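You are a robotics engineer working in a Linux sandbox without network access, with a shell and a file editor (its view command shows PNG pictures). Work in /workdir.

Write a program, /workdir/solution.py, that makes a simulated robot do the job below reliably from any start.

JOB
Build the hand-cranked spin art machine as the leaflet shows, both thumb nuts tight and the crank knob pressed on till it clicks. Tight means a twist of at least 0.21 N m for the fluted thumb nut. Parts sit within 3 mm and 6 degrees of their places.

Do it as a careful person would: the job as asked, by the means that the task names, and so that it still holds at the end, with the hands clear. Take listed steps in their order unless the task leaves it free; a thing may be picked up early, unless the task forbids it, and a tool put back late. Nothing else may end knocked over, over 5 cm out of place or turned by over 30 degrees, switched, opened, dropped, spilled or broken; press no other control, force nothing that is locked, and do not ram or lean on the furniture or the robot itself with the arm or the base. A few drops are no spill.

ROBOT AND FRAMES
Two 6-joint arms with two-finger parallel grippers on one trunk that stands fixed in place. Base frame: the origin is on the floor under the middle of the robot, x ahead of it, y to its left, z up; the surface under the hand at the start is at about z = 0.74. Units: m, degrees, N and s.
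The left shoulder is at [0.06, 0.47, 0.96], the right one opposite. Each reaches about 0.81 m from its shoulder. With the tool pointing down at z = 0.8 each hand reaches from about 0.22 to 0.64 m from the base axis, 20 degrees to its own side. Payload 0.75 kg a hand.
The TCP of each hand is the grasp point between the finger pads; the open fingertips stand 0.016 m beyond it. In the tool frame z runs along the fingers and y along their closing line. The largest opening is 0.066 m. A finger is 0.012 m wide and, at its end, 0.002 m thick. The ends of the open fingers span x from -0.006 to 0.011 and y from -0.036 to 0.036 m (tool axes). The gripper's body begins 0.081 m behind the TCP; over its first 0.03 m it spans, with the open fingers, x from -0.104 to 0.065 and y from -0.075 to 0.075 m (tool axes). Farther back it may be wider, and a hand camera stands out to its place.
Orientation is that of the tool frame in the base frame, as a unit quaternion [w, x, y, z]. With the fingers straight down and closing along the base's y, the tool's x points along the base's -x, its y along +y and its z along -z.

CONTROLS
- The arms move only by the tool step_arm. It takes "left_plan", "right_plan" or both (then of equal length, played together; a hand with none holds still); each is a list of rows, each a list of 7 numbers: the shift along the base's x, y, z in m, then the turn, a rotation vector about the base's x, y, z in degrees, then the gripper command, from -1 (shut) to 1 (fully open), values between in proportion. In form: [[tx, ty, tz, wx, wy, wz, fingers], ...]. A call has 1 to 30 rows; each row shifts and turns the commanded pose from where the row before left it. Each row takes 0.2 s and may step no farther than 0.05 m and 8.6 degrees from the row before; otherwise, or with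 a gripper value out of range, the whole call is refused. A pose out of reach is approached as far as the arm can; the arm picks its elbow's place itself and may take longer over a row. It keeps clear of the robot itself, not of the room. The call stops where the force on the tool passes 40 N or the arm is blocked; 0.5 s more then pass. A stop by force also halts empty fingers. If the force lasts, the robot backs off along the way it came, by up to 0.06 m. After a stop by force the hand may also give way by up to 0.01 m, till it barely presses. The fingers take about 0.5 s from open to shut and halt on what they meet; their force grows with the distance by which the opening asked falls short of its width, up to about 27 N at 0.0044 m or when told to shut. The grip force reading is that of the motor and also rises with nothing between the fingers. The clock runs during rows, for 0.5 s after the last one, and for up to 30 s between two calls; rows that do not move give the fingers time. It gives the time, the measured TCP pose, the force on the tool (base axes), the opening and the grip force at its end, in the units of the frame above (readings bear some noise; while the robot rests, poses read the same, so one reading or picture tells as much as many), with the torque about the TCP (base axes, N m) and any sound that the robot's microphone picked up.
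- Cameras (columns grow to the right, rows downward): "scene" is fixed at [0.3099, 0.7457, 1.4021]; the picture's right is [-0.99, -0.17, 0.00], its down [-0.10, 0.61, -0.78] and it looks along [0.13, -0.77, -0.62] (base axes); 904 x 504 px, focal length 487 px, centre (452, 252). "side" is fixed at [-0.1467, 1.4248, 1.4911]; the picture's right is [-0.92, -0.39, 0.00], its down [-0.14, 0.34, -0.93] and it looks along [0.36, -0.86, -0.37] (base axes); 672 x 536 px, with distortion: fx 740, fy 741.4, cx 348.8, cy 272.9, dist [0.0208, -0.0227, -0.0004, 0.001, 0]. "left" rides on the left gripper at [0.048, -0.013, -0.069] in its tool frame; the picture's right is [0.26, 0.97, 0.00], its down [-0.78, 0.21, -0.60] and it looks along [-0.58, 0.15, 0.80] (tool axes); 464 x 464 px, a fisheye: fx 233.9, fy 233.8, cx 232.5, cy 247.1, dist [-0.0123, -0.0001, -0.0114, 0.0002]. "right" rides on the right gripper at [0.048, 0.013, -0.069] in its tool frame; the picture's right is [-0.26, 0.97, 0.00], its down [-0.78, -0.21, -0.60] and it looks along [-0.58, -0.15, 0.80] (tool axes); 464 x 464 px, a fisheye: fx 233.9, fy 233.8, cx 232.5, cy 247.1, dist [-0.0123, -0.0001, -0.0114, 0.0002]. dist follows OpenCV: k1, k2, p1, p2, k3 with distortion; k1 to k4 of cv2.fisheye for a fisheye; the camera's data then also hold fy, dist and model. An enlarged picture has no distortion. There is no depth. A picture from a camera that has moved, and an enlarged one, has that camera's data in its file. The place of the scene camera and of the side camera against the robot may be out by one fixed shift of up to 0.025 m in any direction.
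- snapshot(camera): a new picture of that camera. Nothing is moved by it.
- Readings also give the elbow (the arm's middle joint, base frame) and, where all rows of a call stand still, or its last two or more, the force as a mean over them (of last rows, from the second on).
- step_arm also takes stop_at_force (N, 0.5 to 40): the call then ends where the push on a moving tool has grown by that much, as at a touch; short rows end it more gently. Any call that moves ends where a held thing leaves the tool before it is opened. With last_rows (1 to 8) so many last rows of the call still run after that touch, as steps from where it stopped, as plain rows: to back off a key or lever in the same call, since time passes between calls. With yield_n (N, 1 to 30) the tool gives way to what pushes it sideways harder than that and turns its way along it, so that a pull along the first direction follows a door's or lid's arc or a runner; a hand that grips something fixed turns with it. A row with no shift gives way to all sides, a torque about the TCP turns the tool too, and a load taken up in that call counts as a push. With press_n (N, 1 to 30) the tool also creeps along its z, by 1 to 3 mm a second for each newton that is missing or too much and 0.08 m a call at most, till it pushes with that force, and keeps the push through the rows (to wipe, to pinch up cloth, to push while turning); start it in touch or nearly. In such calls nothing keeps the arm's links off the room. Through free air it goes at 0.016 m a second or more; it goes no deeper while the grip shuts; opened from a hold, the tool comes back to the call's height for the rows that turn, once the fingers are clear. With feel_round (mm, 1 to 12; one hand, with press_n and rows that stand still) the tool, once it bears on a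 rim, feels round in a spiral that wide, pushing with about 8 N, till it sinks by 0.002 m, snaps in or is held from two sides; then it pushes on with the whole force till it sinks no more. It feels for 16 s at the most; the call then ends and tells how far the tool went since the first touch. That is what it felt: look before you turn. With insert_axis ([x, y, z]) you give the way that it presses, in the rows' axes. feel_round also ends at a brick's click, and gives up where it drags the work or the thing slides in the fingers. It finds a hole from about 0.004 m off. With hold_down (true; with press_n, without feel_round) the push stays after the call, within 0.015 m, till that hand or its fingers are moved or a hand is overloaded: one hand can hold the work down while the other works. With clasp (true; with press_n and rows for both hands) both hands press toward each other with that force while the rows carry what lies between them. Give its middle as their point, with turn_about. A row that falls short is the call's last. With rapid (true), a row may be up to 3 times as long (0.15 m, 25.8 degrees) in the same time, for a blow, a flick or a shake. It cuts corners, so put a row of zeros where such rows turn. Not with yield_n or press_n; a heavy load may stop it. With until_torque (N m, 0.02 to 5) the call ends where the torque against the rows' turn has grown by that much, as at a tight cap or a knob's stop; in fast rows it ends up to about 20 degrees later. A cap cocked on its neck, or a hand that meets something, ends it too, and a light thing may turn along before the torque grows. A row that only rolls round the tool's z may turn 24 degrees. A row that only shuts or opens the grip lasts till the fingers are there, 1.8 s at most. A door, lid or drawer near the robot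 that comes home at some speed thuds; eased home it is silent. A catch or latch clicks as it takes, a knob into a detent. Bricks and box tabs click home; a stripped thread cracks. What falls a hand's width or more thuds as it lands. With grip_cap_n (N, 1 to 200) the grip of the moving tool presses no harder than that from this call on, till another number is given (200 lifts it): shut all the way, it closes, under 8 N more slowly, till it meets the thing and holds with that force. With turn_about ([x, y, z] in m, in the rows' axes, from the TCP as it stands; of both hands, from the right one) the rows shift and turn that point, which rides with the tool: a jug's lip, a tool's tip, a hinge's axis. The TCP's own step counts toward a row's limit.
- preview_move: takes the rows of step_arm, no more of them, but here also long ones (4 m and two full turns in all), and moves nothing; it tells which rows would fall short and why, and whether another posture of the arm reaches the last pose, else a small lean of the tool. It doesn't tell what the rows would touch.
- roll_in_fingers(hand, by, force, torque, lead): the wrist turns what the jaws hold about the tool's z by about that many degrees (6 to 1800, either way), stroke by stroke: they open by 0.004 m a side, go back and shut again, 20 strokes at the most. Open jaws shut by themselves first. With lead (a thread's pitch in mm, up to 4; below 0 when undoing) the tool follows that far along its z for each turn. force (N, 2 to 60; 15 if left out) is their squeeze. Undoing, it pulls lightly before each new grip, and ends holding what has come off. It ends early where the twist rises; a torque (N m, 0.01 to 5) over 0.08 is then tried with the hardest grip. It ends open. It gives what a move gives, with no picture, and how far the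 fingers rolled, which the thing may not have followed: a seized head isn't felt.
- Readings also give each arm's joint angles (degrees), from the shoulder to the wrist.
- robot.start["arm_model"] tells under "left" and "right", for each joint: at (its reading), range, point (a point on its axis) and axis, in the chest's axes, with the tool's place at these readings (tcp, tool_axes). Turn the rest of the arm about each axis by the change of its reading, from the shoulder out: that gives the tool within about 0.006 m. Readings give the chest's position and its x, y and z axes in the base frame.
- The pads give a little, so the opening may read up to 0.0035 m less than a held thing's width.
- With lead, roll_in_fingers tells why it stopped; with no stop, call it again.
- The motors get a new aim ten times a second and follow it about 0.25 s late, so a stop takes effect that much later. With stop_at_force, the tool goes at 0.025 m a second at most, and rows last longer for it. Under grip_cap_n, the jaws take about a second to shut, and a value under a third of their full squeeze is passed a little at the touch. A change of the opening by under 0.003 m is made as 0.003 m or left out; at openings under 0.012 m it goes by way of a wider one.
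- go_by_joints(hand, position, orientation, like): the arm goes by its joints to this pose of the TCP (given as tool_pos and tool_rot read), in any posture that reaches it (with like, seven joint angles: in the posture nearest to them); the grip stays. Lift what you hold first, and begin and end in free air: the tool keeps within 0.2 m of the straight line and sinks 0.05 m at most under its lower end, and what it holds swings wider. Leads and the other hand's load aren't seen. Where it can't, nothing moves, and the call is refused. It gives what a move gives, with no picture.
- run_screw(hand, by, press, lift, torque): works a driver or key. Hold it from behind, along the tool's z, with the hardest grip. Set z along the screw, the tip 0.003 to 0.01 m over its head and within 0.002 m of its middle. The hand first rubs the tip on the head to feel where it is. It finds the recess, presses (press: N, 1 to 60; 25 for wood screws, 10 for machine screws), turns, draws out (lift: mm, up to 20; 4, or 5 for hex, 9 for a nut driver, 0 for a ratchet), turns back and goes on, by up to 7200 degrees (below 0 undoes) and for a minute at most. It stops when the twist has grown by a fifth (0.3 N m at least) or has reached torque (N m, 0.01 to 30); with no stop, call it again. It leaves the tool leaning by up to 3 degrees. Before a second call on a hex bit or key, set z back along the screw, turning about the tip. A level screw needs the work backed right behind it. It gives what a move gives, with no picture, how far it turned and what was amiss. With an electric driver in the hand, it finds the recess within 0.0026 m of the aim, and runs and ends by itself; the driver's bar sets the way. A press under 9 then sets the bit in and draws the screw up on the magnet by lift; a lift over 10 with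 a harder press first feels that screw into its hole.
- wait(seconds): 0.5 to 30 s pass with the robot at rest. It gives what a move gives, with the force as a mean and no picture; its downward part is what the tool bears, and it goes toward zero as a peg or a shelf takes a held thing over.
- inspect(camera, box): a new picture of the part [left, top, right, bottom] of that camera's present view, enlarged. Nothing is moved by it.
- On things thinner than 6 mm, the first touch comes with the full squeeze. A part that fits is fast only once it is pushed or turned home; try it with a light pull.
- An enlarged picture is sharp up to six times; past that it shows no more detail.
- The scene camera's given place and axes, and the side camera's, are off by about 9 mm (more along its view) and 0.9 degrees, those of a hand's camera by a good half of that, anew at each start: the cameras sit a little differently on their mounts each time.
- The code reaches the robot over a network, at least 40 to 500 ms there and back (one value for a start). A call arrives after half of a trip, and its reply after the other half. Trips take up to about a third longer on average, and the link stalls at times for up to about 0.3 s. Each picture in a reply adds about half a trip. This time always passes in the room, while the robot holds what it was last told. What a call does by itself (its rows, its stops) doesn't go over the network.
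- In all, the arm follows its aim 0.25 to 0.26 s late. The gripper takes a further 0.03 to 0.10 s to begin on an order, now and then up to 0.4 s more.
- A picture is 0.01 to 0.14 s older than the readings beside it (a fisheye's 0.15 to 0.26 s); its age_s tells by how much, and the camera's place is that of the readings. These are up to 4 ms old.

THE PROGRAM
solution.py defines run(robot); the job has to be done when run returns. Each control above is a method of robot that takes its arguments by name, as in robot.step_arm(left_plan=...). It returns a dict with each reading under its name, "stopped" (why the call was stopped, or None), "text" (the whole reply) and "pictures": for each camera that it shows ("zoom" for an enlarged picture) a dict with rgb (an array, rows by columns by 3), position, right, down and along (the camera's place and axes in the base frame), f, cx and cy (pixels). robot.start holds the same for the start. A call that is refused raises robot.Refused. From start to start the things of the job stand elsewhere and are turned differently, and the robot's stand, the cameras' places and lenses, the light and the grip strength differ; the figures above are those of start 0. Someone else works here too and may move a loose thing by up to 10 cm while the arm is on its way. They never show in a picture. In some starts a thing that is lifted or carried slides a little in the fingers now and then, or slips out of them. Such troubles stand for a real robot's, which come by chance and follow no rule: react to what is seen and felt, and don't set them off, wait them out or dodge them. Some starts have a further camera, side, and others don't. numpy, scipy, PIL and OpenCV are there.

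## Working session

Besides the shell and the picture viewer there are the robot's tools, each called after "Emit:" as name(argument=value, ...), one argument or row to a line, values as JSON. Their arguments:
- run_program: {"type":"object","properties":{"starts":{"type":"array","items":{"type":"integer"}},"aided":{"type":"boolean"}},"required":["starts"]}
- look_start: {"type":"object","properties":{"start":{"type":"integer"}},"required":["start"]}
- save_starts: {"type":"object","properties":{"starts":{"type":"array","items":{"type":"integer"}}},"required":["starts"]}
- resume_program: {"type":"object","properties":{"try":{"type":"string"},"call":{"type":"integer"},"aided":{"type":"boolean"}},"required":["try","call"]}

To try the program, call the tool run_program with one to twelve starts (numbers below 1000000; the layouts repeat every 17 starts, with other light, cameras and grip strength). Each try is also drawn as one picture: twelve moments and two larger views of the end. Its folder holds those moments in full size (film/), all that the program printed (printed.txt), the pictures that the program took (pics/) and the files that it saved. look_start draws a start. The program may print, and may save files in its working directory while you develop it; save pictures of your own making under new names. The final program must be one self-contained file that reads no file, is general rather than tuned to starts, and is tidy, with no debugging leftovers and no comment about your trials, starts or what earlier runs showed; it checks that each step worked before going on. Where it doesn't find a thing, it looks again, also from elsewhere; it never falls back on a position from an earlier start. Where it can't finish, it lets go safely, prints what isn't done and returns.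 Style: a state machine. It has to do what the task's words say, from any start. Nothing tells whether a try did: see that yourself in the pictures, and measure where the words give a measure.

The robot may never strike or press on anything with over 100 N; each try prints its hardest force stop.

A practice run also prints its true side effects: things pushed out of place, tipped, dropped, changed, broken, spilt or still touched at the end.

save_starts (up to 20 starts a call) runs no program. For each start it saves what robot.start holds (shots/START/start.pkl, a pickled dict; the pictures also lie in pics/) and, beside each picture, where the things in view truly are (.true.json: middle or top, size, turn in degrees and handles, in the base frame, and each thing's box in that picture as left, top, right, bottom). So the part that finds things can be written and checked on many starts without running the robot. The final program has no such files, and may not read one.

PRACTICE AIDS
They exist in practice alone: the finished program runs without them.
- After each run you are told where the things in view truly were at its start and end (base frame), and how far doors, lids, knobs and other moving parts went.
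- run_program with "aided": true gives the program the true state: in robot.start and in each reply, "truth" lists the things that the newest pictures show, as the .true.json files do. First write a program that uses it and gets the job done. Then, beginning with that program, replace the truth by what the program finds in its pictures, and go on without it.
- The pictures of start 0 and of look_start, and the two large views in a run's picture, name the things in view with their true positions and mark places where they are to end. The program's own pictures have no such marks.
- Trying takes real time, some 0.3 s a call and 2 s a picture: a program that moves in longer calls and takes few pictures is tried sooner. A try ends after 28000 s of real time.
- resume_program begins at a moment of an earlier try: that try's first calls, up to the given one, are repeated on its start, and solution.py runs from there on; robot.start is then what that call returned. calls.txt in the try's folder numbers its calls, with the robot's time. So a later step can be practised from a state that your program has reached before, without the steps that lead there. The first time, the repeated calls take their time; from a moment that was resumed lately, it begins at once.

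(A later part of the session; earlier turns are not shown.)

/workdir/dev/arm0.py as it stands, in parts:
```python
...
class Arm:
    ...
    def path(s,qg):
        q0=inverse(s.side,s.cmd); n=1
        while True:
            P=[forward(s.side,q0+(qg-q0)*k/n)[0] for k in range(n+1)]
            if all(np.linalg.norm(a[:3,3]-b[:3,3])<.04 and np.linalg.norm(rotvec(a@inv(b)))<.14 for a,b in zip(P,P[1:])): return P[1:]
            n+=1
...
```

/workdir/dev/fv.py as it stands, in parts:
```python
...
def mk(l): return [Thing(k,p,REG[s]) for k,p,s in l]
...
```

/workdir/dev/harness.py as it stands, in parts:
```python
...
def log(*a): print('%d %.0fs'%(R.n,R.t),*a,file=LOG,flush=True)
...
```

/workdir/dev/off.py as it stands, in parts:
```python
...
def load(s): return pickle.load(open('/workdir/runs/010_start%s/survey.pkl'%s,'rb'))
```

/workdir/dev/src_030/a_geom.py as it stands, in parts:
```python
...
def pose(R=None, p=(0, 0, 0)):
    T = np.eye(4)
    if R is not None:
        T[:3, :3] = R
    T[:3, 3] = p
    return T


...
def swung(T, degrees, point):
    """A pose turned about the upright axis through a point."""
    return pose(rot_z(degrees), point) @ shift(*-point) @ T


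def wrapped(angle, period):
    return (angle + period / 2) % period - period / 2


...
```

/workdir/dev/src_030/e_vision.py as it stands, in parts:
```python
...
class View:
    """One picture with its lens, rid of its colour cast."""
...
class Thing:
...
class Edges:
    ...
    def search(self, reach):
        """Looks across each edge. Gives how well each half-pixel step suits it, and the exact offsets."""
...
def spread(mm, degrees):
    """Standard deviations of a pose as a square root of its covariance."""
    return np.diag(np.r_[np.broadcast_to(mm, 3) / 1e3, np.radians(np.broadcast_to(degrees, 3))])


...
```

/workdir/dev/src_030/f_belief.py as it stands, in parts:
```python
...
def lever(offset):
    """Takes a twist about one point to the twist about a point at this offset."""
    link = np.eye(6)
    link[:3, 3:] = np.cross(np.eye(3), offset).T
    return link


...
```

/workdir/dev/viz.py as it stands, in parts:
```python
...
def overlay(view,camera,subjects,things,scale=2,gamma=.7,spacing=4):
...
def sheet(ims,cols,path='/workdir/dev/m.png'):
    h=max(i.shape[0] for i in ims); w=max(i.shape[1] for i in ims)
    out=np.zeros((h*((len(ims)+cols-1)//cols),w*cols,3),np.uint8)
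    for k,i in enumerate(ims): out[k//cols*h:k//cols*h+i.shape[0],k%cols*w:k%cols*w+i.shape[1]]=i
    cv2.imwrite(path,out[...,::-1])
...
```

```bash
cd /workdir; cat src/i_world.py
```

```text
from h_find import *


# ---------------------------------------------------------------- what is known of the things on the table

KIT = {**dict.fromkeys(KEY_COLOURS, 1), "bush": 3, "pillar": 2, "nut": 2}
SMALL = ("bush", "pillar", "nut", "knob", "crank arm", "spindle gear")
LOPSIDED = ("bridge", "knob", "crank arm")
DECK = Shape([Solid(None, block(770, 833, 356, 1220))])
LEAFLET_STAND = Shape([Solid(None, block(0, 3, 480, 260, (0, 135)))])
TABLE_LOW, TABLE_HIGH = np.array([-0.25, -0.7]), np.array([0.5, 0.7])


def on_table(thing):
    """How far off a part may be that was found on the table, or propped on something."""
    wide = 3 + 50 * thing.shape.radius
    if thing.propped:
        return spread(wide, 8)
    return spread([wide, wide, 0.3], [0.3, 0.3, {"nut": 15, "spindle gear": 10}.get(thing.kind, 4 if wide > 6 else 8)])


class World:
    def __init__(self, robot):
        self.belief = Belief()
        self.arms = {side: Arm(robot, side, self.belief) for side in SIDES}
        self.things = [Thing("deck", shift(), DECK)]
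        self.base = self.leaflet = None
        self.fallen, self.setbacks, self.shunned = set(), 0, []

    @property
    def certain(self):
        return [thing for thing in self.things if not thing.doubted]

    def scene(self, arm):
        return self.certain + arm.own_things()

    def first(self, kind):
        return next(thing for thing in self.things if thing.kind == kind)

    def loose(self, kind):
        return [thing for thing in self.things if thing.kind == kind and thing.seat is None and not thing.doubted]

    def missing(self):
        kinds = [thing.kind for thing in self.certain]
        kinds += [arm.held.kind for arm in self.arms.values() if arm.held]
        return [kind for kind, count in KIT.items() if kinds.count(kind) < count]

    def distrust(self):
        """A part that is not to be found may have been taken for another."""
        for kind in SMALL:
            kin = sorted((thing for thing in self.certain if thing.kind == kind), key=lambda thing: (thing.seat is None, -thing.score))
            for rank, thing in enumerate(kin):
                thing.doubted = thing.seat is None and (rank >= KIT[kind] or thing.score < 0.8)

    def add(self, thing, root):
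        self.things.append(thing)
        self.belief.reset(thing, root)

    def observe(self, arm, views, subjects):
        """Learns from a fit of the subjects and gives those that fit. What is seated rides with the base."""
        seen = self.belief.observe(arm, views, subjects, self.certain) if subjects else []
        for thing in self.things:
            if thing.seat is not None and thing in seen:
                thing.seat = inv(self.base.pose) @ thing.pose
            elif thing.seat is not None:
                thing.pose = self.base.pose @ thing.seat
        return seen

    def look(self, arm):
        """Takes a picture, learns from the loose things in it and doubts those that it should show but doesn't."""
        view = arm.picture()
        near = [thing for thing in self.certain if thing.seat is None and view.shows(arm.pixels(thing.points)).mean() > 0.25
                and np.linalg.norm(thing.middle - arm.camera[:3, 3]) < 0.38 + thing.shape.radius]
        seen = self.observe(arm, [view], [thing for thing in near if thing is self.base])
        parts = [thing for thing in near if thing.kind in KIT]
        seen += self.observe(arm, [view], parts)
        for thing in parts:
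            if thing not in seen:
                again = Thing(thing.kind, thing.pose)
                others = [other for other in self.scene(arm) if other is not thing]
                fit = fit_alone([view], arm.camera, again, others, on_table(thing))
                if fit.count[0] >= 20 and fit.overall > GOOD_FIT + 0.1:
                    thing.pose = again.pose
                    self.belief.reset(thing, on_table(thing) / 2)
                thing.doubted = fit.count[0] >= 20 and fit.overall < GOOD_FIT - 0.1
        return seen

    def confirm(self, arm, part, points):
        """Takes a close look at these points of a loose part. Tells whether it is there, and learns how it lies."""
        views = [arm.view, arm.close_up(points)]
        others = [thing for thing in self.scene(arm) if thing is not part]
        if part.kind in LOPSIDED:
            about = part.middle if part.kind != "bridge" else part.pose[:3, 3]
            tries = [Thing(part.kind, swung(part.pose, angle, about)) for angle in (0, 180)]
            scores = [fit_alone(views, arm.camera, thing, others, on_table(part)).overall for thing in tries]
            if scores[1] > max(scores[0] + 0.03, GOOD_FIT):
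                part.pose, part.doubted = tries[1].pose, False
                self.belief.reset(part, on_table(part) / 2)
        near, far = Thing(part.kind, part.pose), Thing(part.kind, part.pose)
        stays = fit_alone(views, arm.camera, near, others, on_table(part) / 4).overall
        if fit_alone(views, arm.camera, far, others, on_table(part)).overall > max(stays + 0.05, GOOD_FIT):
            part.pose, part.doubted = far.pose, False
            self.belief.reset(part, on_table(part) / 2)
        part.doubted = part.doubted or not self.observe(arm, views, [part])
        if part.kind == "canvas" and not part.doubted:
            self.find_face(arm, part)
        return not part.doubted

    def find_face(self, arm, canvas):
        """The back of the canvas has a wooden rim. Turns the canvas's pose over if it shows the wrong face."""
        facing = unit(arm.camera[:3, 3] - canvas.middle) @ canvas.pose[:3, 2]
        rim = [(x, y, 0.016 * (facing > 0)) for x in np.linspace(-0.045, 0.045, 10) for y in (-0.0205, 0.0205)]
        pixels = arm.pixels(apply(canvas.pose, np.array(rim)))
        hue, sat, _ = hue_sat_value(arm.view.sample(pixels[None]))
        wooden = np.mean((sat > 0.2) & (np.abs(hue - 40) < 20))
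        if abs(facing) > 0.4 and (wooden > 0.3 if facing > 0 else wooden < 0.1):
            canvas.pose = canvas.pose @ pose(rot([np.pi, 0, 0]), (0, 0, 0.016))
            self.belief.reset(canvas, on_table(canvas) / 2)

    def find_square(self, arm, gear):
        """Finds how the square end of a gear's shaft is turned. Tells whether that worked."""
        tries = [Thing("square", gear.pose @ pose(rot_z(angle)), SQUARES[gear.kind]) for angle in range(0, 90, 15)]
        view, others = arm.close_up(tries[0].points), [thing for thing in self.scene(arm) if thing is not gear]
        others.append(Thing(gear.kind, gear.pose, UNDER_SQUARES[gear.kind]))
        fit = max((fit_alone([view], arm.camera, thing, others, spread(1, [0.3, 0.3, 6])) for thing in tries),
                  key=lambda fit: fit.overall)
        gear.square = yaw(inv(gear.pose) @ fit.subjects[0].pose)
        return fit.overall > 0.45

    def find_turn(self, arm, wheel, rider, angles):
        """Finds how far a seated part has turned with what rides on it. Tells whether that worked."""
        view, axis, fits = arm.close_up(np.vstack([wheel.points, rider.points])), wheel.pose[:3, 3], []
        others = [thing for thing in self.scene(arm) if thing not in (wheel, rider)]
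        root = np.vstack([np.zeros((6, 6)), *(lever(thing.pose[:3, 3] - axis) @ spread(0.8, [0.3, 0.3, 6]) for thing in (wheel, rider))])
        for angle in angles:
            pair = [Thing(thing.kind, swung(thing.pose, angle, axis)) for thing in (wheel, rider)]
            fits.append(Fit([view], arm.camera, pair, pair + others, root, 5))
        best = max(fits, key=lambda fit: fit.overall)
        for thing, found in zip((wheel, rider), best.subjects) if best.overall > GOOD_FIT else ():
            thing.pose, thing.seat, thing.doubted = found.pose, inv(self.base.pose) @ found.pose, False
        return best.overall > GOOD_FIT

    def check_hold(self, arm, views):
        """Measures how the part sits in the fingers. Tells whether that worked."""
        hand, part, things = arm.hand, arm.held, self.scene(arm)
        axes = np.kron(np.eye(2), hand[:3, :3])
        axes[:3, 3:] = np.cross(hand[:3, :3].T, part.pose[:3, 3] - apply(hand, PAD)).T
        near, wide = axes @ spread([2, 0.7, 2], [1.5, 3, 2.5]), axes @ spread([4, 1, 4], [3, 9, 6])
        slides = [sign * 1.4 * wide[:, k] for k in (4, 0, 2) for sign in (-1, 1)]
        best, part.score, lead = None, 0.0, 0.0
        for root, slide in ((near, 0), (wide, 0), *((wide, slide) for slide in slides)):
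            again = Thing(part.kind, twisted(part.pose, np.zeros(6) + slide))
            score = fit_alone(views, arm.camera, again, [t for t in things if t is not part], root, 5).overall
            merit = score - 0.015 * np.sum(np.linalg.solve(wide, difference(again.pose, part.pose)) ** 2)
            if merit > lead + 0.04:
                best, part.score, lead = again, score, merit
            if lead > 0.78:
                break
        if part.score > GOOD_FIT:
            arm.grasp = inv(best.pose) @ hand
        return part.score > GOOD_FIT

    def settle(self):
        """After a touch the base may have shifted, and what is seated with it."""
        self.belief.loosen(self.base, spread([0.7, 0.7, 0], [0, 0, 0.2]))
        for thing in self.certain:
            if thing.seat is not None:
                self.belief.tie(thing, self.base, spread(0.5, [0.3, 0.3, 0.2 if thing.kind == "bridge" else 4]))

    def find_base(self, arm):
        view = arm.picture()
        root = np.hstack([np.vstack([spread(3, 2.5), np.zeros((6, 6))]),
                          np.vstack([np.zeros((6, 6)), spread([6, 6, 0.3], [0.1, 0.1, 3])])])
        for at in Scan(view, arm.camera, self.scene(arm)).bases():
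            base = Thing("base", at)
            if Fit([view], arm.camera, [base], self.things + [base], root, 6, riders=arm.own_things()).overall > 0.6:
                self.base = base
                self.add(base, spread([15, 15, 0.3], [0.1, 0.1, 3]))
                return bool(self.observe(arm, [view], [base]))
        return False

    def find_leaflet(self, arm):
        """The leaflet stands somewhere behind the base. It is in the way, and its drawings are not parts."""
        tries = [Thing("leaflet", pose(rot_z(-90), self.base.pose[:3, 3] + (0.235, y, 0))) for y in np.arange(-0.3, 0.31, 0.06)]
        fits = [fit_alone([arm.view], arm.camera, thing, self.scene(arm), spread([25, 25, 0.5], [0.5, 0.5, 5]), 5)
                for thing in tries]
        best = max(fits, key=lambda fit: fit.overall * (fit.count[0] > 80))
        if best.overall > 0.82 and best.count[0] > 80:
            self.leaflet = best.subjects[0]
            stand = Thing("stand", self.leaflet.pose, LEAFLET_STAND)
            self.things = [thing for thing in self.things if thing.kind not in KIT
                           or LEAFLET_STAND.distance(apply(inv(stand.pose), thing.middle[None]) * [1, 1, 0])[0] > 0]
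            self.things += [self.leaflet, stand]

    def discover(self, arm, kinds):
        """Searches the newest picture for parts of these kinds, the large ones first. Gives those found."""
        if {"nut", "knob", "pillar"} & set(kinds):
            kinds = {"nut", "knob", "pillar", *kinds}
        found, close_ups = [], []
        for small in (False, True):
            group = [kind for kind in KIT if kind in kinds and (kind in SMALL) == small]
            scan = Scan(arm.view, arm.camera, self.scene(arm)) if group else None
            offers = [self.examine(arm, scan, guesses, close_ups)
                      for kind in group for guesses in scan.candidates(kind, kind in self.fallen)]
            for thing in sorted(filter(None, offers), key=lambda thing: -thing.score):
                rivals = [other for other in self.certain if overlapping(thing, other)]
                if (thing.kind in self.missing() or thing.kind not in self.fallen) and \
                        all(other.kind in KIT and other.seat is None and other.score < thing.score - 0.1 for other in rivals):
                    self.things = [other for other in self.things if other not in rivals]
                    self.add(thing, on_table(thing))
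                    found.append(thing)
        if found:
            self.observe(arm, [arm.view, *close_ups], found)
            self.things = [thing for thing in self.things if thing not in found or thing.score > GOOD_FIT - 0.1]
        missing = self.missing()
        self.things = [thing for thing in self.things if not thing.doubted or thing.kind in missing]
        return found

    def examine(self, arm, scan, guesses, close_ups):
        """The best of some guesses at a thing, if its edges are where they should be."""
        things, offers = self.scene(arm), []
        for thing in guesses:
            fallen, place = thing.kind in self.fallen, (thing.middle - self.base.pose[:3, 3])[:2]
            if scan.in_sight(thing) < (0.5 if fallen else 0.75) or (place < TABLE_LOW).any() or (place > TABLE_HIGH).any():
                continue
            if fallen and not thing.propped:
                guesses.append(copy.copy(thing))
                guesses[-1].propped = True
            thing.score = fit_alone([arm.view], arm.camera, thing, things, on_table(thing), 4 + 2 * thing.propped).overall
            if thing.kind in SMALL and thing.score > 0.5:
                inside = apply(inv(arm.camera), thing.points)
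                if not any(view.shows(view.project(inside)).all() for view in close_ups):
                    close_ups.append(arm.close_up(thing.points))
                view = max(close_ups, key=lambda view: view.shows(view.project(inside)).mean())
                thing.score = fit_alone([view], arm.camera, thing, things, on_table(thing) / 2).overall
            thing.score -= 0.08 * thing.propped
            colour = KEY_COLOURS[thing.kind]
            least = 0.82 if colour == "white" else 0.7 if colour == "steel" and tilt(thing.pose) > 10 else GOOD_FIT
            if thing.score > least and thing.points[:, 2].min() > TABLE_Z - 0.005 and (colour != "white" or scan.stands_out(thing)):
                offers.append(thing)
        return max(offers, key=lambda thing: thing.score, default=None)


def overlapping(a, b):
    if np.linalg.norm(a.middle - b.middle) > a.shape.radius + b.shape.radius:
        return False
    depth = -0.004 if a.propped else -0.001
    return any(np.mean(one.shape.distance(apply(inv(one.pose), other.points)) < depth) > 0.08
               or one.shape.distance(apply(inv(one.pose), other.middle[None]))[0] < depth for one, other in ((a, b), (b, a))) \
        or np.linalg.norm(a.middle - b.middle) < 0.008 + 0.3 * min(a.shape.radius, b.shape.radius) * (a.kind == b.kind)
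```

```bash
cd /workdir; W=200 python3 dev/lg.py 030_start65 1060 1130; W=200 python3 dev/lg.py 030_start54 1268 1310
```

```text
1066 feed to 9.8 True (1.1 0.8|17.5)(-0.8 0.6|16.0)(-1.1 -0.1|13.0)(-0.4 0.2|12.3)(-0.4 0.2|12.1)(0.1 0.5|11.0)(0.1 0.6|10.7) [-0.5 0.3 0.1] F [-7.4 -4.3 0.8]
1072 feed to 3.0 True (-0.0 0.0|10.2)(-0.3 -0.4|9.0)(-0.3 -0.5|6.6)(-1.1 0.3|4.4)(-0.3 0.4|4.2)(-0.3 -0.4|2.6) [-0.8 0.9 0.1] F [-7.2 -4.1 1.2]
1072 RELEASE 18 knob
1074 PRESS 18 knob
1078 obs r d [0.2 0 0 0 0 0. ] base:99 bridge:93 bowl:86 ring:81 crank arm:82
1078 alone knob 86 [-0.5 0 0.4 1.6 0 0 ]
1082 home 0.9 in 1 [-0.7 0.5 0 0.5 -0.2 0 ]
1084 push [438. -231.1 853.3] [-6.9 -4.5 8.9]
1085 push [438.5 -230.8 852.9] [7. 3. 15.1]
1086 push [438.2 -230.9 852.9] [6.4 3. 17.2]
1087 push [438.3 -230.6 852.9] [4.9 1.6 22.4]
1088 ! step_arm | heard: snap [([0.4355, -0.2379, 0.8684], [4.5, 1.9, 25.0])]
1088 push [437.8 -230. 852.2] [4.5 1.9 25. ]
1091 CHECK 18 knob
1094 obs r d [0 0 0 0 0. -0.] base:97 bridge:89 bowl:87 ring:84 crank arm:89
1094 alone knob 88 [-0.3 0.2 -0.4 1.4 -0.1 0 ]
1094 CHOOSE 19 knob
1094 STRAIGHTEN 19 knob
1097 obs r d [-0.1 0.2 -0.1 0 0. 0 ] base:89 bridge:91 bowl:65 ring:84
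1098 turn crank arm False 2.8
1101 obs r d [0.1 0 -0.1 0 0 0. ] base:90 bridge:72 bowl:86 ring:70
1102 turn crank arm True 55.1
1102 STRAIGHTEN 19 knob
1105 obs r d [-0.1 -0.2 -0.1 0 0 0 ] base:98 ~bridge:54 bowl:82 ring:79
1106 turn crank arm True 4.3
1106 STRAIGHTEN 19 knob
1109 obs r d [0. 0.1 0.2 0 0 0 ] base:91 bridge:66 ~bowl:10 ~ring:100
1110 turn crank arm False 4.3
1113 obs r d [0. 0.3 0.1 0 0 0.1] base:95 bridge:83 bowl:68 ring:75
1114 turn crank arm True 6.1
1114 STRAIGHTEN 19 knob
1117 obs r d [0 0.2 0.1 0 0 0. ] base:86 bridge:77 bowl:86 ring:76
1118 turn crank arm False 6.1
1121 obs r d [-0.1 0 0. 0 0 0. ] base:77 bridge:69 bowl:79 ring:72
1122 turn crank arm True 4.3
1125 obs r d [0.2 0.1 0.3 0 0 0 ] base:93 bridge:85 ~bowl:44 ring:82
1126 turn cradle True 1.4
1126 FINISH 19 knob
1127 END done 19 real 2866 cpu 155 rss 247
1270 obs r d [0. -0.1 0 0 0 0. ] base:92 bridge:87 bowl:87 ring:73 crank arm:81
1270 alone knob 82 [0 -0.2 -0.6 1.9 0.2 0 ]
1270 CHOOSE 19 knob
1270 STRAIGHTEN 19 knob
1273 obs r d [0. 0.1 0 0 0 0 ] base:94 bridge:93 bowl:75 ring:78
1274 turn crank arm True -0.2
1278 obs l d [0.2 -0.3 0.3 -0.2 0 -0.1] base:87 bridge:90 ~bowl:54 ring:74
1279 turn cradle True -22.4
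1282 obs l d [0.1 0.2 0.4 0 -0.1 0 ] ~base:0 ~bridge:48 bowl:71 ring:79
1285 obs l d [0.1 0.3 -0.1 0 0 0 ] ~base:0 ~bridge:0 bowl:64 ring:78 ~crank arm:0
1288 home 0.6 in 2 [-0.2 0.4 -0.3 0.7 -0.4 0 ]
1290 home 2.8 in 1 [-0.8 1.4 -4.6 0.6 -0.4 0.3]
1294 STRAIGHTEN 19 knob
1298 obs r d [-0.1 0 0 0 0 0. ] base:93 bridge:91 bowl:70 ring:70
1299 turn crank arm True -0.1
1303 obs l d [0. -0.3 0.3 -0.1 0 0 ] base:86 bridge:93 ~bowl:46 ring:75
1304 turn cradle False -0.0
1307 obs l d [0.1 0 0. 0 0 0 ] base:78 bridge:97 ~bowl:46 ring:79
1308 turn cradle False -0.0
1308 FINISH 19 knob
1309 END done 19 real 3483 cpu 251 rss 246
```

View /workdir/runs/030_start65/film.png

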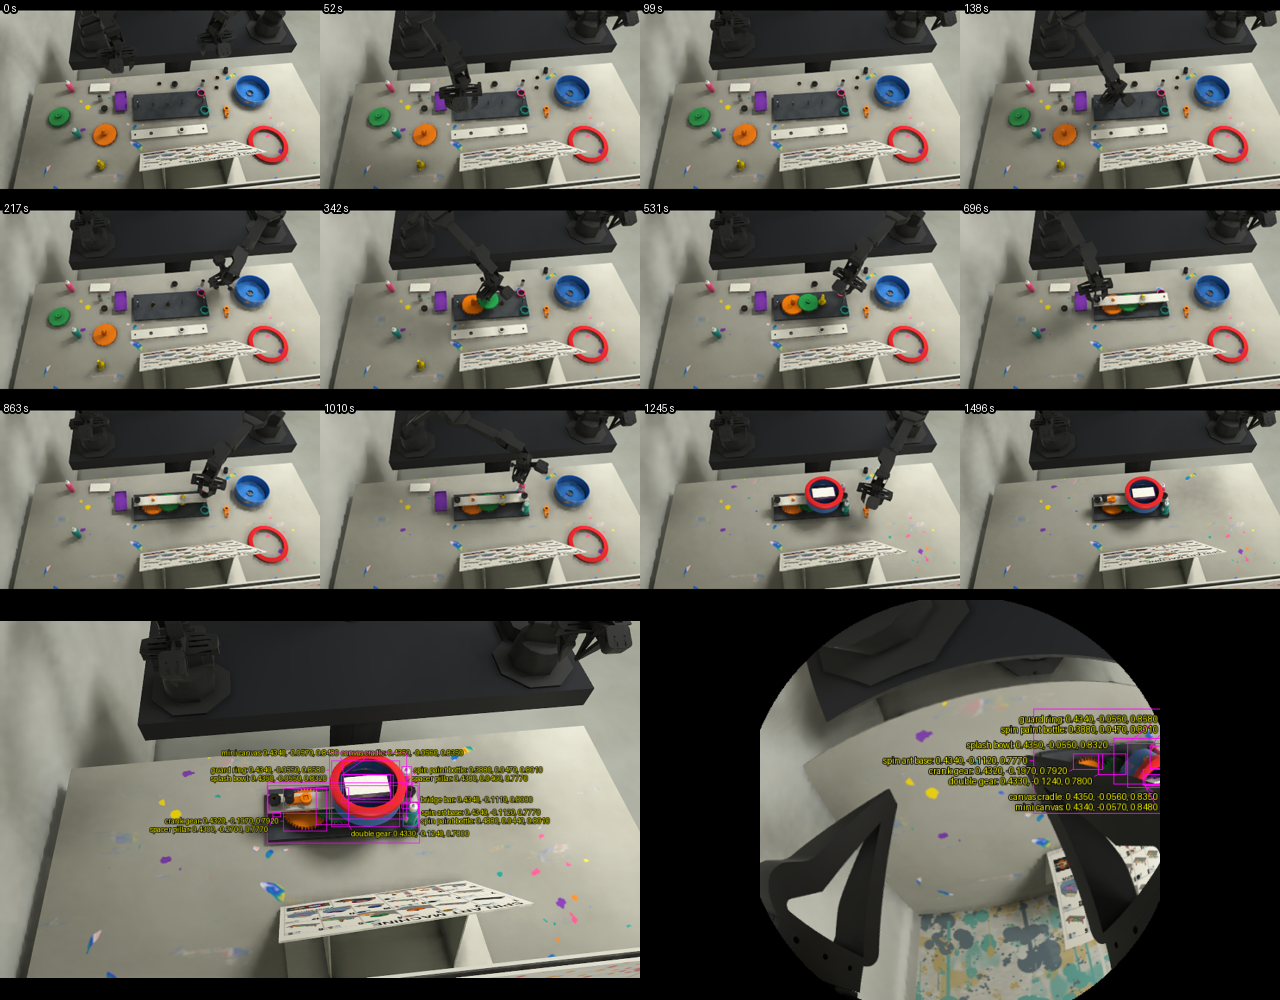

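```bash
cd /workdir; cat dev/mf.py; cat dev/viz.py; ls runs/030_start65/pics | tail -24; cat src/e_vision.py | sed -n 1,317p
```

```text
"""mf.py start:n[:tag[:view]] ... (RUN env = run number) -> dev/m.png"""
from fv import *
ims=[]
for a in sys.argv[1:]:
    s,n,tag,vi=(a.split(':')+['',''])[:4]; run='%s_start%s'%(os.environ.get('RUN','029'),s); F=pickle.load(open('/workdir/runs/%s/fits.pkl'%run,'rb'))
    f=min([f for f in F if f['tag'].startswith(tag)][::-1],key=lambda f:abs(f['n']-int(n))); subs=mk(f['sub']); th=subs+mk(f['things'])
    if not tag or tag=='disc': subs=[t for t in th if t.kind in KIT]
    V=pic(run,*f['views'][min(int(vi or 0),len(f['views'])-1)]); im=overlay(V,f['camera'],subs,th,scale=float(os.environ.get('S',1))*464/V.rgb.shape[0],gamma=.6,spacing=7); ims.append(cv2.putText(im,a,(4,16),0,.55,(255,0,0),1))
sheet(ims,int(os.environ.get('C',3)))
import sys; sys.path[:0]=['/workdir/src','/workdir/dev']
from e_vision import *
import pickle
np.set_printoptions(precision=2,suppress=True,linewidth=200)
def overlay(view,camera,subjects,things,scale=2,gamma=.7,spacing=4):
    im=(255*(np.clip(view.rgb,0,255)/255)**gamma).astype(np.uint8)
    im=cv2.resize(im,None,fx=scale,fy=scale,interpolation=cv2.INTER_CUBIC)
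    e=Edges(view,camera,subjects,things,spacing=spacing,most=2000) if subjects else None
    if e and len(e.points):
        sc,off=e.search(3); m=(sc*np.exp(-.5*(off/e.slack[:,None])**2)).max(1)
        for p,k in zip(e.pixels,m):
            q=((p+.5)*scale-.5)*16
            cv2.circle(im,(int(q[0]),int(q[1])),12,(0,255,0) if k>.3 else (255,0,255),-1,cv2.LINE_AA,4)
    return im
def sheet(ims,cols,path='/workdir/dev/m.png'):
    h=max(i.shape[0] for i in ims); w=max(i.shape[1] for i in ims)
    out=np.zeros((h*((len(ims)+cols-1)//cols),w*cols,3),np.uint8)
    for k,i in enumerate(ims): out[k//cols*h:k//cols*h+i.shape[0],k%cols*w:k%cols*w+i.shape[1]]=i
    cv2.imwrite(path,out[...,::-1])
def tpose(t): return pose(rot_z(t['yaw']),(*t['centre'][:2],t['foot_top_z'][0]))
def truth(L):
    tr=L[0]['r']['truth']; return tr['things'] if isinstance(tr,dict) else tr
957_left.json
957_left.png
958_zoom.json
958_zoom.png
963_left.json
963_left.png
964_zoom.json
964_zoom.png
971_left.json
971_left.png
972_zoom.json
972_zoom.png
975_left.json
975_left.png
976_zoom.json
976_zoom.png
991_left.json
991_left.png
992_zoom.json
992_zoom.png
996_right.json
996_right.png
997_zoom.json
997_zoom.png
from d_parts import *


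# ---------------------------------------------------------------- fitting shapes to the edges in pictures

TABLE_Z = 0.74
INDEPENDENT_EDGES = 20
HUES = {"orange": (25, 11), "yellow": (54, 11), "brass": (42, 14), "green": (135, 20), "teal": (175, 14),
        "blue": (213, 16), "purple": (275, 20), "pink": (338, 12), "red": (357, 10)}
GLOSSY = ("teal", "pink")
GREYS = {"table": 1.0, "white": 1.3, "paper": 1.6, "slate": 0.42, "black": 0.27, "steel": 0.0}
COLOURS = [None, *GREYS, *HUES]
SHADE = np.array([0.0, *GREYS.values(), *[0.0] * len(HUES)])


def hue_sat_value(rgb):
    hsv = cv2.cvtColor(rgb.astype(np.float32).reshape(-1, 1, 3), cv2.COLOR_RGB2HSV).reshape(rgb.shape)
    return hsv[..., 0], hsv[..., 1] * hsv[..., 2] / (hsv[..., 2] + 12), hsv[..., 2]


def likeness(colour, hue, sat):
    """How well hues and saturations suit a colour, from 0 to 1."""
    if colour in HUES:
        middle, width = HUES[colour]
        off = np.abs((hue - middle + 180) % 360 - 180) / width
        return np.clip(2 - off, 0, 1) * np.clip((sat - (0.07 if colour in GLOSSY else 0.17)) / 0.2, 0, 1)
    return np.clip((0.55 - sat) / 0.25, 0, 1)


class View:
    """One picture with its lens, rid of its colour cast."""

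    def __init__(self, picture, white=None):
        rgb = np.asarray(picture["rgb"], np.float32)
        if white is None:
            some = rgb[:len(rgb) // 2:3, ::3].reshape(-1, 3)
            _, sat, value = hue_sat_value(some)
            some = np.vstack([some[(sat < 0.3) & (value > 70) & (value < 245)], np.ones(3)])
            some = some[some.mean(1) >= np.percentile(some.mean(1), 60)]
            white = np.median(some / some.mean(1, keepdims=True), 0).astype(np.float32)
        self.rgb, self.white = rgb / white, white
        self.size = np.array(self.rgb.shape[1::-1])
        grey = self.rgb[::3].mean(2)
        self.grain = np.median(np.abs(grey[:, 2:] - grey[:, :-2])[(grey[:, 2:] > 20) | (grey[:, 2:] >= np.median(grey))])
        self.f = np.array([picture["f"], picture.get("fy", picture["f"])])
        self.middle = np.array([picture["cx"], picture["cy"]]) - 0.5
        u, _, vt = np.linalg.svd(np.array([picture["right"], picture["down"], picture["along"]]).T)
        self.given = pose(u @ vt, picture["position"])
        self.fisheye = picture.get("model") == "fisheye"
        self.angles = np.linspace(0, 1.45, 3000)
        if self.fisheye:
            self.radii = self.angles * np.polyval([*picture["dist"][::-1], 1], self.angles ** 2)

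    def project(self, points):
        if not self.fisheye:
            return points[:, :2] / np.maximum(points[:, 2:], 1e-4) * self.f + self.middle
        off = np.maximum(np.linalg.norm(points[:, :2], axis=1), 1e-9)
        radius = np.interp(np.arctan2(off, points[:, 2]), self.angles, self.radii)
        return points[:, :2] * (radius / off)[:, None] * self.f + self.middle

    def rays(self, pixels):
        flat = (np.asarray(pixels, float) - self.middle) / self.f
        radius = np.maximum(np.linalg.norm(flat, axis=1), 1e-9)
        angle = np.interp(radius, self.radii, self.angles) if self.fisheye else np.arctan(radius)
        return np.c_[flat * (np.sin(angle) / radius)[:, None], np.cos(angle)]

    def shows(self, pixels, margin=3.0):
        inside = ((pixels >= margin) & (pixels <= self.size - 1 - margin)).all(1)
        if self.fisheye:
            inside &= np.linalg.norm(pixels - self.middle, axis=1) < 1.05 * self.f[0] - margin
        return inside

    def sample(self, pixels):
        return cv2.remap(self.rgb, pixels.astype(np.float32), None, cv2.INTER_CUBIC, borderMode=cv2.BORDER_REPLICATE)


class Thing:
    def __init__(self, kind, at=None, shape=None):
        self.kind, self.shape, self.pose = kind, shape or SHAPES[kind], at
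        self.seat, self.home, self.score, self.square = None, None, 0.0, 0.0
        self.doubted = self.propped = False

    @property
    def middle(self):
        return apply(self.pose, self.shape.centre)

    @property
    def points(self):
        return apply(self.pose, self.shape.points)

    def correct(self, twist):
        self.pose = twisted(self.pose, twist)


def hand_things(hand, opening):
    """The fingers and the palm."""
    return [*(Thing("finger", hand @ shift(y=side * opening / 2), FINGERS[side]) for side in (-1, 1)),
            Thing("palm", hand, PALM)]


def cast(things, eye, rays):
    """For rays from the eye: the distance, colour number, normal and index of the thing that each meets first."""
    down = rays[:, 2] < -1e-3
    depth = np.where(down, (TABLE_Z - 0.0005 - eye[2]) / np.minimum(rays[:, 2], -1e-3), FAR)
    colour, normal, owner = down.astype(int), np.tile(UP, (len(rays), 1)), np.full(len(rays), -1)
    for k, thing in enumerate(things):
        R = thing.pose[:3, :3]
        near = near_sphere(eye, rays, apply(thing.pose, thing.shape.centre), thing.shape.radius)
        if not len(near):
            continue
        local_eye, local = (eye - thing.pose[:3, 3]) @ R, rays[near] @ R
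        for solid in thing.shape.solids:
            close = near_sphere(local_eye, local, solid.body.centre, solid.body.radius)
            if not len(close):
                continue
            met, t, normals = solid.hit(local_eye, local[close])
            index = near[close[met]]
            first = t < depth[index]
            index = index[first]
            depth[index], normal[index], owner[index] = t[first], normals[first] @ R.T, k
            colour[index] = COLOURS.index(solid.colour)
    return depth, colour, normal, owner


class Edges:
    """Points on the edges of some things that a view should show, with the colours on both sides."""

    def __init__(self, view, camera, subjects, things, spacing=5.0, most=260):
        self.view = view
        eye, back = camera[:3, 3], inv(camera)
        found = [np.zeros((0, 7))]
        for k, thing in enumerate(subjects):
            local_eye = apply(inv(thing.pose), eye)
            away = np.linalg.norm(thing.shape.centre - local_eye)
            step = max(spacing * away / view.f[0], thing.shape.radius / 50)
            outline = thing.shape.outline(local_eye, step)
            found.append(np.c_[apply(thing.pose, outline[:, :3]), outline[:, 3:] @ thing.pose[:3, :3].T,
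                               np.full(len(outline), k)])
        found = np.vstack(found)
        seen = apply(back, found[:, :3])
        found = found[view.shows(view.project(seen)) & (seen[:, 2] > 0.01)]
        to = found[:, :3] - eye
        away = np.linalg.norm(to, axis=1)
        found = found[cast(things, eye, to / away[:, None])[0] > away - 2e-4]
        pixels = view.project(apply(back, found[:, :3]))
        along = view.project(apply(back, found[:, :3] + 1e-4 * found[:, 3:6])) - pixels
        across = np.c_[-along[:, 1], along[:, 0]] / np.maximum(np.linalg.norm(along, axis=1), 1e-9)[:, None]
        probes = np.vstack([pixels + offset * across for offset in (-2.5, -0.1, 0.1, 2.5)])
        depth, colour, normal, _ = (x.reshape(4, len(found), *x.shape[1:])
                                    for x in cast(things, eye, view.rays(probes) @ camera[:3, :3].T))
        bends = (normal[:-1] * normal[1:]).sum(-1)
        jumps = np.abs(np.diff(depth, axis=0)) > 0.004
        plain = (colour[0] == colour[1]) & (colour[2] == colour[3]) & (colour > 0).all(0)
        border = colour[1] != colour[2]
        angular = np.array(["bottle" not in thing.kind for thing in subjects])[found[:, 6].astype(int)]
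        crease = ~border & ((bends[1] < 0.85) & angular | jumps[1]) & (bends[0] > 0.8) & (bends[2] > 0.8)
        shade = SHADE[colour[1:3]] * (0.72 + 0.28 * normal[1:3, :, 2])
        contrast = np.log((shade[1] + 1e-3) / (shade[0] + 1e-3)) * (shade > 0).all(0)
        faint = border & (shade > 0).all(0) & (np.abs(contrast) < 0.14)
        keep = []
        for k in range(len(subjects)):
            own = np.flatnonzero(plain & (border | crease) & ~faint & (found[:, 6] == k))
            keep.append(own[np.linspace(0, len(own) - 1, min(len(own), most)).astype(int)])
        keep = np.concatenate(keep)
        self.points, self.owner = found[keep, :3], found[keep, 6].astype(int)
        self.pixels, self.across = pixels[keep], across[keep]
        self.before, self.after, self.border = colour[1][keep], colour[2][keep], border[keep]
        self.rises = np.sign(contrast[keep]) * self.border
        self.cools = np.diff(colour[1:3, keep] == COLOURS.index("slate"), axis=0)[0] * -self.rises * \
            (SHADE[colour[1:3, keep]].max(0) >= 1)
        moved = [view.project(apply(back, self.points + 1e-5 * axis)) for axis in np.eye(3)]
        self.gain = np.stack([((m - self.pixels) * self.across).sum(1) / 1e-5 for m in moved], 1)
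        self.slack = np.hypot(1.1, 0.00025 * np.linalg.norm(self.gain, axis=1))

    def search(self, reach):
        """Looks across each edge. Gives how well each half-pixel step suits it, and the exact offsets."""
        steps = np.arange(-2 * int(reach) - 7, 2 * int(reach) + 8) / 2
        where = self.pixels[:, None] + steps[None, :, None] * self.across[:, None]
        beside = np.clip(self.slack - 0.7, 0.6, 2)[:, None, None] * self.across[:, None, ::-1] * [1, -1]
        rgb = np.clip(sum(self.view.sample(where + k * beside) for k in range(-2, 3)) / 5, 0, 255)
        change = rgb[:, 2:] - rgb[:, :-2]
        light = change @ np.array([0.3, 0.59, 0.11], np.float32)
        slope = np.sqrt(light ** 2 + 0.15 * ((change - light[..., None]) ** 2).sum(-1))
        left, mid, right = slope[:, 3:-5], slope[:, 4:-4], slope[:, 5:-3]
        hue, sat, value = hue_sat_value(rgb)
        fits = []
        for colours, part in ((self.before, np.s_[1:-9]), (self.after, np.s_[9:-1])):
            fit = np.ones_like(mid)
            for c in np.unique(colours):
                rows = colours == c
                fit[rows] = likeness(COLOURS[c], hue[rows, part], sat[rows, part])
                if COLOURS[c] in GLOSSY:
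                    fit[rows] = np.maximum(fit[rows], 0.5 * (sat[rows, part] < 0.25))
                elif COLOURS[c] == "brass":
                    fit[rows] = np.maximum(fit[rows], np.where(value[rows, part] < 30, 0.7, 0.25 * (sat[rows, part] < 0.3)))
            fits.append(0.04 + 0.96 * fit)
        ratio = np.log((value[:, 9:-1] + 8) / (value[:, 1:-9] + 8))
        order = np.where(self.rises[:, None] == 0, 1, np.clip(0.1 + self.rises[:, None] * ratio / 0.08, 0.04, 1))
        blue = np.log((rgb[..., 2] + 8) / (rgb[..., 0] + 8))
        cooler = np.clip(self.cools[:, None] * (blue[:, 9:-1] - blue[:, 1:-9]) / 0.06, 0.1, 1)
        order = np.where(self.cools[:, None] == 0, order, cooler * (0.6 + 0.4 * order))
        floor = np.where(self.border, 0.05, 0.025)[:, None] * value[:, 5:-5] + 1.5
        clean = np.maximum(mid ** 2 - (0.9 * self.view.grain) ** 2, 0)
        strength = clean / (clean + floor ** 2)
        strength = strength * np.minimum(1, (mid / np.maximum(ndimage.maximum_filter1d(mid, 13), 1e-6)) ** 2 * 1.5)
        shown = self.view.shows(where[:, 5:-5].reshape(-1, 2), 2).reshape(mid.shape)
        between = np.clip(0.25 * (left - right) / np.minimum(left - 2 * mid + right, -1e-6), -0.3, 0.3)
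        return (mid >= left) * (mid > right) * shown * strength * fits[0] * fits[1] * order, steps[5:-5] + between


def spread(mm, degrees):
    """Standard deviations of a pose as a square root of its covariance."""
    return np.diag(np.r_[np.broadcast_to(mm, 3) / 1e3, np.radians(np.broadcast_to(degrees, 3))])


def rarity(edges, owner, count):
    """Weights for edge points: the few that fix a direction count for more than the many along a straight edge."""
    points, gain = (np.vstack([getattr(e, name) for e in edges]) for name in ("points", "gain"))
    gain = gain / np.maximum(np.linalg.norm(gain, axis=1, keepdims=True), 1e-9)
    weight = np.ones(len(points))
    for k in range(count):
        own = owner == k
        if own.sum() > 12:
            arm = points[own] - points[own].mean(0)
            J = np.c_[gain[own], np.cross(arm, gain[own]) / np.sqrt((arm ** 2).sum(1).mean())]
            leverage = (J @ np.linalg.inv(J.T @ J + 0.01 * len(J) * np.eye(6)) * J).sum(1)
            weight[own] = np.minimum(leverage / leverage.mean(), 3)
    return weight


def vote(score, J, trust):
    """A coarse search along the directions in which the prediction is least sure. Gives the step and its grain."""
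    u, s, vt = np.linalg.svd(J, full_matrices=False)
    sway = s / np.sqrt(len(J))
    count = int(min((sway > 1.0).sum(), 3))
    if count == 0:
        return np.zeros(J.shape[1]), 1.5
    grain = max(1.2, np.prod(5.2 * sway[:count]) ** (1 / count) / (17, 34, 17)[count - 1], *sway[count:count + 1] * 0.7)
    grids = [np.arange(-int(2.6 * w / grain), int(2.6 * w / grain) + 1) * grain / w for w in sway[:count]]
    tries = np.stack(np.meshgrid(*grids), -1).reshape(-1, count)
    tries = tries[(tries ** 2).sum(1) <= 2.9 ** 2]
    rows = np.linspace(0, len(J) - 1, min(len(J), 300)).astype(int)
    wide = np.minimum(ndimage.gaussian_filter1d(score[rows], 2 * grain, mode="constant") * 5 * grain, 1)
    index = np.rint(2 * tries @ (u[rows, :count] * s[:count]).T + score.shape[1] // 2).astype(int)
    total = wide[np.arange(len(rows)), np.clip(index, 0, score.shape[1] - 1)] @ trust[rows] / trust[rows].sum()
    return tries[np.argmax(total - 0.004 * (tries ** 2).sum(1))] @ vt[:count], 1.3 * grain


class Fit:
    """Moves the camera and the subjects till their edges lie on those in the views, which share one camera pose.

    The root spans the twists that are deemed possible: six rows for the camera, then six for each subject.
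    The riders are things that move with the camera."""

    def __init__(self, views, camera, subjects, things, root, rounds=4, start=0.0, riders=()):
        self.camera, self.subjects, self.root, self.sway = camera, subjects, root, 0.0
        self.value, self.covariance = np.zeros(root.shape[1]), np.eye(root.shape[1])
        self.support, self.count = np.zeros(len(subjects)), np.zeros(len(subjects))
        self.advance(self.value + start)
        grain = 1.5
        for turn in range(rounds):
            scene = things + [Thing(rider.kind, self.camera @ inv(camera) @ rider.pose, rider.shape) for rider in riders]
            edges = [e for e in (Edges(view, self.camera, subjects, scene) for view in views) if len(e.points)]
            if sum(len(e.points) for e in edges) < 6:
                return
            J = np.vstack([self.columns(e) for e in edges]) @ root
            self.sway = np.percentile(np.linalg.norm(J, axis=1), 90)
            reach = 3 + 2 * grain if turn else np.clip(3 * self.sway, 5, 70)
            score, offset = (np.vstack(part) for part in zip(*(e.search(reach) for e in edges)))
            owner = np.concatenate([e.owner for e in edges])
            trust = np.concatenate([np.where(e.border, 1.0, 0.5) for e in edges]) * rarity(edges, owner, len(subjects))
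            step = np.zeros(len(self.value))
            if not turn:
                step, grain = vote(score, J, trust)
            best = np.argsort(-score, axis=1)[:, :8]
            score, offset = np.take_along_axis(score, best, 1), np.take_along_axis(offset, best, 1)
            self.count = np.bincount(owner, trust, len(subjects))
            share = trust * np.minimum(INDEPENDENT_EDGES / self.count[owner], 1)
            for width in np.geomspace(grain, max(grain / 2.5, 0.6), 8):
                miss = offset - (J @ step)[:, None]
                near = score * np.exp(-0.5 * (miss / width) ** 2)
                weight = near / (near.sum(1, keepdims=True) + 0.15) * share[:, None] / (0.5 + 0.4 * width) ** 2
                information = J.T @ (J * weight.sum(1)[:, None]) + np.eye(len(step))
                step += np.linalg.solve(information, J.T @ (weight * miss).sum(1) - self.value - step)
            self.advance(step)
            self.covariance = np.linalg.inv(information)
            slack = np.concatenate([e.slack for e in edges])[:, None]
            match = np.minimum((score * np.exp(-0.5 * ((offset - (J @ step)[:, None]) / slack) ** 2)).max(1) * 2, 1)
            self.support = np.bincount(owner, match * trust, len(subjects)) / np.maximum(self.count, 1)
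            moved = np.sqrt(np.mean((J @ step) ** 2))
            if moved < 0.4 and grain < 1.6:
                return
            grain = max(grain / 2, 1.0, min(moved / 4, 4))

    @property
    def overall(self):
        return self.support @ self.count / max(self.count.sum(), 20)

    def columns(self, edges):
        """How far each edge point moves across its edge for each twist."""
        J = np.zeros((len(edges.points), len(self.subjects) + 1, 6))
        origins = np.array([thing.pose[:3, 3] for thing in self.subjects])[edges.owner]
        J[:, 0] = -np.c_[edges.gain, np.cross(edges.points - self.camera[:3, 3], edges.gain)]
        J[np.arange(len(J)), edges.owner + 1] = np.c_[edges.gain, np.cross(edges.points - origins, edges.gain)]
        return J.reshape(len(J), -1)

    def advance(self, step):
        self.value += step
        twists = (self.root @ step).reshape(-1, 6)
        self.camera = twisted(self.camera, twists[0])
        for thing, twist in zip(self.subjects, twists[1:]):
            thing.correct(twist)


def fit_alone(views, camera, thing, things, root, rounds=4):
    """Fits one thing from a known camera pose."""
    return Fit(views, camera, [thing], [thing, *(t for t in things if t is not thing)], np.vstack([0 * root, root]), rounds)
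```

```bash
cd /workdir/dev; cat fv.py; cat > q9.py <<'E'
"""find_turn offline: q9.py start:n(zoom call) ..."""
from fv import *
import harness,json
from PIL import Image
harness.log=lambda *a:None
RUN=os.environ.get('RUN','030'); ims=[]
for a in sys.argv[1:]:
    s,n=a.split(':'); n=int(n); run='%s_start%s'%(RUN,s); F=pickle.load(open('/workdir/runs/%s/fits.pkl'%run,'rb'))
    f=[f for f in F if f['n']==n-1 and f['tag']=='obs'][-1]; th=mk(f['sub'])+mk(f['things'])
    import glob; k=glob.glob('/workdir/runs/%s/pics/%03d_zoom.json'%(run,n)); print(k)
    meta=json.load(open(k[0])); print(meta)
    break
E
python3 q9.py 65:1102; ls ../runs/030_start65/pics | sort -n | tail -20
```

```text
"""fv.py RUN n[:tag][:view index] ... -> dev/m.png"""
from harness import *
from viz import overlay,sheet
import glob
def pic(run,n,meta,white):
    r='/workdir/runs/'+run
    calls=[int(l.split()[0]) for l in open(r+'/calls.txt') if 'snapshot' in l or 'inspect' in l]
    fs=sorted(glob.glob(r+'/pics/*.png'),key=lambda f:int(os.path.basename(f).split('_')[0]))
    return View(dict(meta,rgb=cv2.imread(fs[calls.index(n)-len(calls)])[...,::-1]),white)
def mk(l): return [Thing(k,p,REG[s]) for k,p,s in l]
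if __name__=='__main__':
    run=sys.argv[1]; F=pickle.load(open('/workdir/runs/%s/fits.pkl'%run.split(',')[0],'rb')); ims=[]; sc=float(os.environ.get('S',1))
    for a in sys.argv[2:]:
        n,tag,vi=(a.split(':')+['',''])[:3]
        fs=[f for f in F if f['n']==int(n) and f['tag'].startswith(tag)]; f=fs[-1]; subs=mk(f['sub']); th=subs+mk(f['things'])
        if not tag: subs=[t for t in th if t.kind in KIT or t.kind in('base','finger')]
        for k,v in enumerate(f['views']):
            if vi=='' or int(vi)==k:
                V=pic(run,*v); im=overlay(V,f['camera'],subs,th,scale=sc*464/V.rgb.shape[0],gamma=.6,spacing=6); ims.append(cv2.putText(im,a,(4,16),0,.55,(255,0,0),1))
    sheet(ims,int(os.environ.get('C',3)))
[]
1174_right.json
1174_right.png
1175_zoom.json
1175_zoom.png
1178_right.json
1178_right.png
1179_zoom.json
1179_zoom.png
1182_right.json
1182_right.png
1183_zoom.json
1183_zoom.png
1186_right.json
1186_right.png
1187_zoom.json
1187_zoom.png
1190_right.json
1190_right.png
1191_zoom.json
1191_zoom.pngTraceback (most recent call last):
  File "/workdir/dev/q9.py", line 11, in <module>
    meta=json.load(open(k[0])); print(meta)
                        ~^^^
IndexError: list index out of range
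```

```bash
cd /workdir/dev; cat > q9.py <<'E'
"""find_turn offline: q9.py start[:n] ..."""
from fv import *
import harness,json,glob
harness.log=lambda *a:None
RUN=os.environ.get('RUN','030'); ims=[]
def zoom(run,n,white):
    r='/workdir/runs/'+run
    calls=[int(l.split()[0]) for l in open(r+'/calls.txt') if 'snapshot' in l or 'inspect' in l]
    fs=sorted(glob.glob(r+'/pics/*.png'),key=lambda f:int(os.path.basename(f).split('_')[0])); f=fs[calls.index(n)-len(calls)]
    meta=json.load(open(f[:-3]+'json')); meta=meta.get('camera',meta) if isinstance(meta.get('camera'),dict) else meta
    return View(dict(meta,rgb=cv2.imread(f)[...,::-1]),white)
for a in sys.argv[1:]:
    s=a.split(':')[0]; run='%s_start%s'%(RUN,s); F=pickle.load(open('/workdir/runs/%s/fits.pkl'%run,'rb'))
    L=[(int(l.split()[0]),'crank' in l,l.split('turn')[1].strip()) for l in open('/workdir/runs/%s/log.txt'%run) if re.search(r's +turn ',l)]
    for n,crank,txt in L:
        if ':' in a and n!=int(a.split(':')[1]): continue
        f=[f for f in F if f['n']==n-1 and f['tag']=='obs'][-1]; th=mk(f['sub'])+mk(f['things'])
        V=zoom(run,n,f['views'][0][2]); wheel,rider=[next(t for t in th if t.kind==k) for k in (('crank arm','knob') if crank else ('cradle','canvas'))]
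        base=next(t for t in th if t.kind=='base'); axis=wheel.pose[:3,3]; others=[t for t in th if t not in(wheel,rider)]
        root=np.vstack([np.zeros((6,6)),*(lever(t.pose[:3,3]-axis)@spread(0.8,[0.3,0.3,6]) for t in(wheel,rider))]); fits=[]
        for ang in range(-90,90,10):
            pair=[Thing(t.kind,swung(t.pose,ang,axis)) for t in(wheel,rider)]; fits.append(Fit([V],f['camera'],pair,pair+others,root,5))
        fits.sort(key=lambda f:-f.overall)
        print(s,n,txt,'|',' '.join('%.0f:%.0f(%d/%d)'%(wrapped(yaw(x.subjects[0].pose)-yaw(base.pose),360 if crank else 180),x.overall*100,*x.count) for x in fits[:5]),flush=True)
        im=overlay(V,f['camera'],fits[0].subjects,fits[0].subjects+others,scale=1,gamma=.6,spacing=7); ims.append(cv2.putText(im,'%s:%d'%(s,n),(4,16),0,.55,(255,0,0),1))
sheet(ims[:9],3)
E
python3 q9.py 65 54:1304
```

```text
65 1098 crank arm False 2.8 | 2:97(13/17) 2:97(12/18) 3:97(10/17) -1:87(16/13) -6:79(15/12)
65 1102 crank arm True 55.1 | 55:73(17/0) -36:68(16/0) 30:65(15/1) -27:64(15/0) -17:63(14/0)
65 1106 crank arm True 4.3 | 4:95(19/0) 3:95(19/0) 6:95(19/0) 1:91(20/0) -1:79(21/9)
65 1110 crank arm False 4.3 | -73:30(9/11) -1:28(7/17) -35:21(12/17) -74:6(9/0) -51:6(9/19)
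65 1114 crank arm True 6.1 | 6:62(12/0) 5:62(12/0) 2:57(11/0) 3:57(11/0) -0:56(11/0)
65 1118 crank arm False 6.1 | -0:57(3/9) -2:16(3/18) -53:13(8/15) -34:9(9/16) -75:9(7/5)
65 1122 crank arm True 4.3 | 4:89(17/0) 4:89(17/0) 2:88(17/0) 3:82(16/0) -1:80(18/17)
65 1126 cradle True 1.4 | 1:83(111/221) 1:83(110/222) 1:83(131/213) 1:83(130/210) 1:83(131/210)
54 1304 cradle False -0.0 | 0:38(86/220) 0:38(88/221) 0:38(88/221) -8:12(88/221) -45:8(105/228)
```

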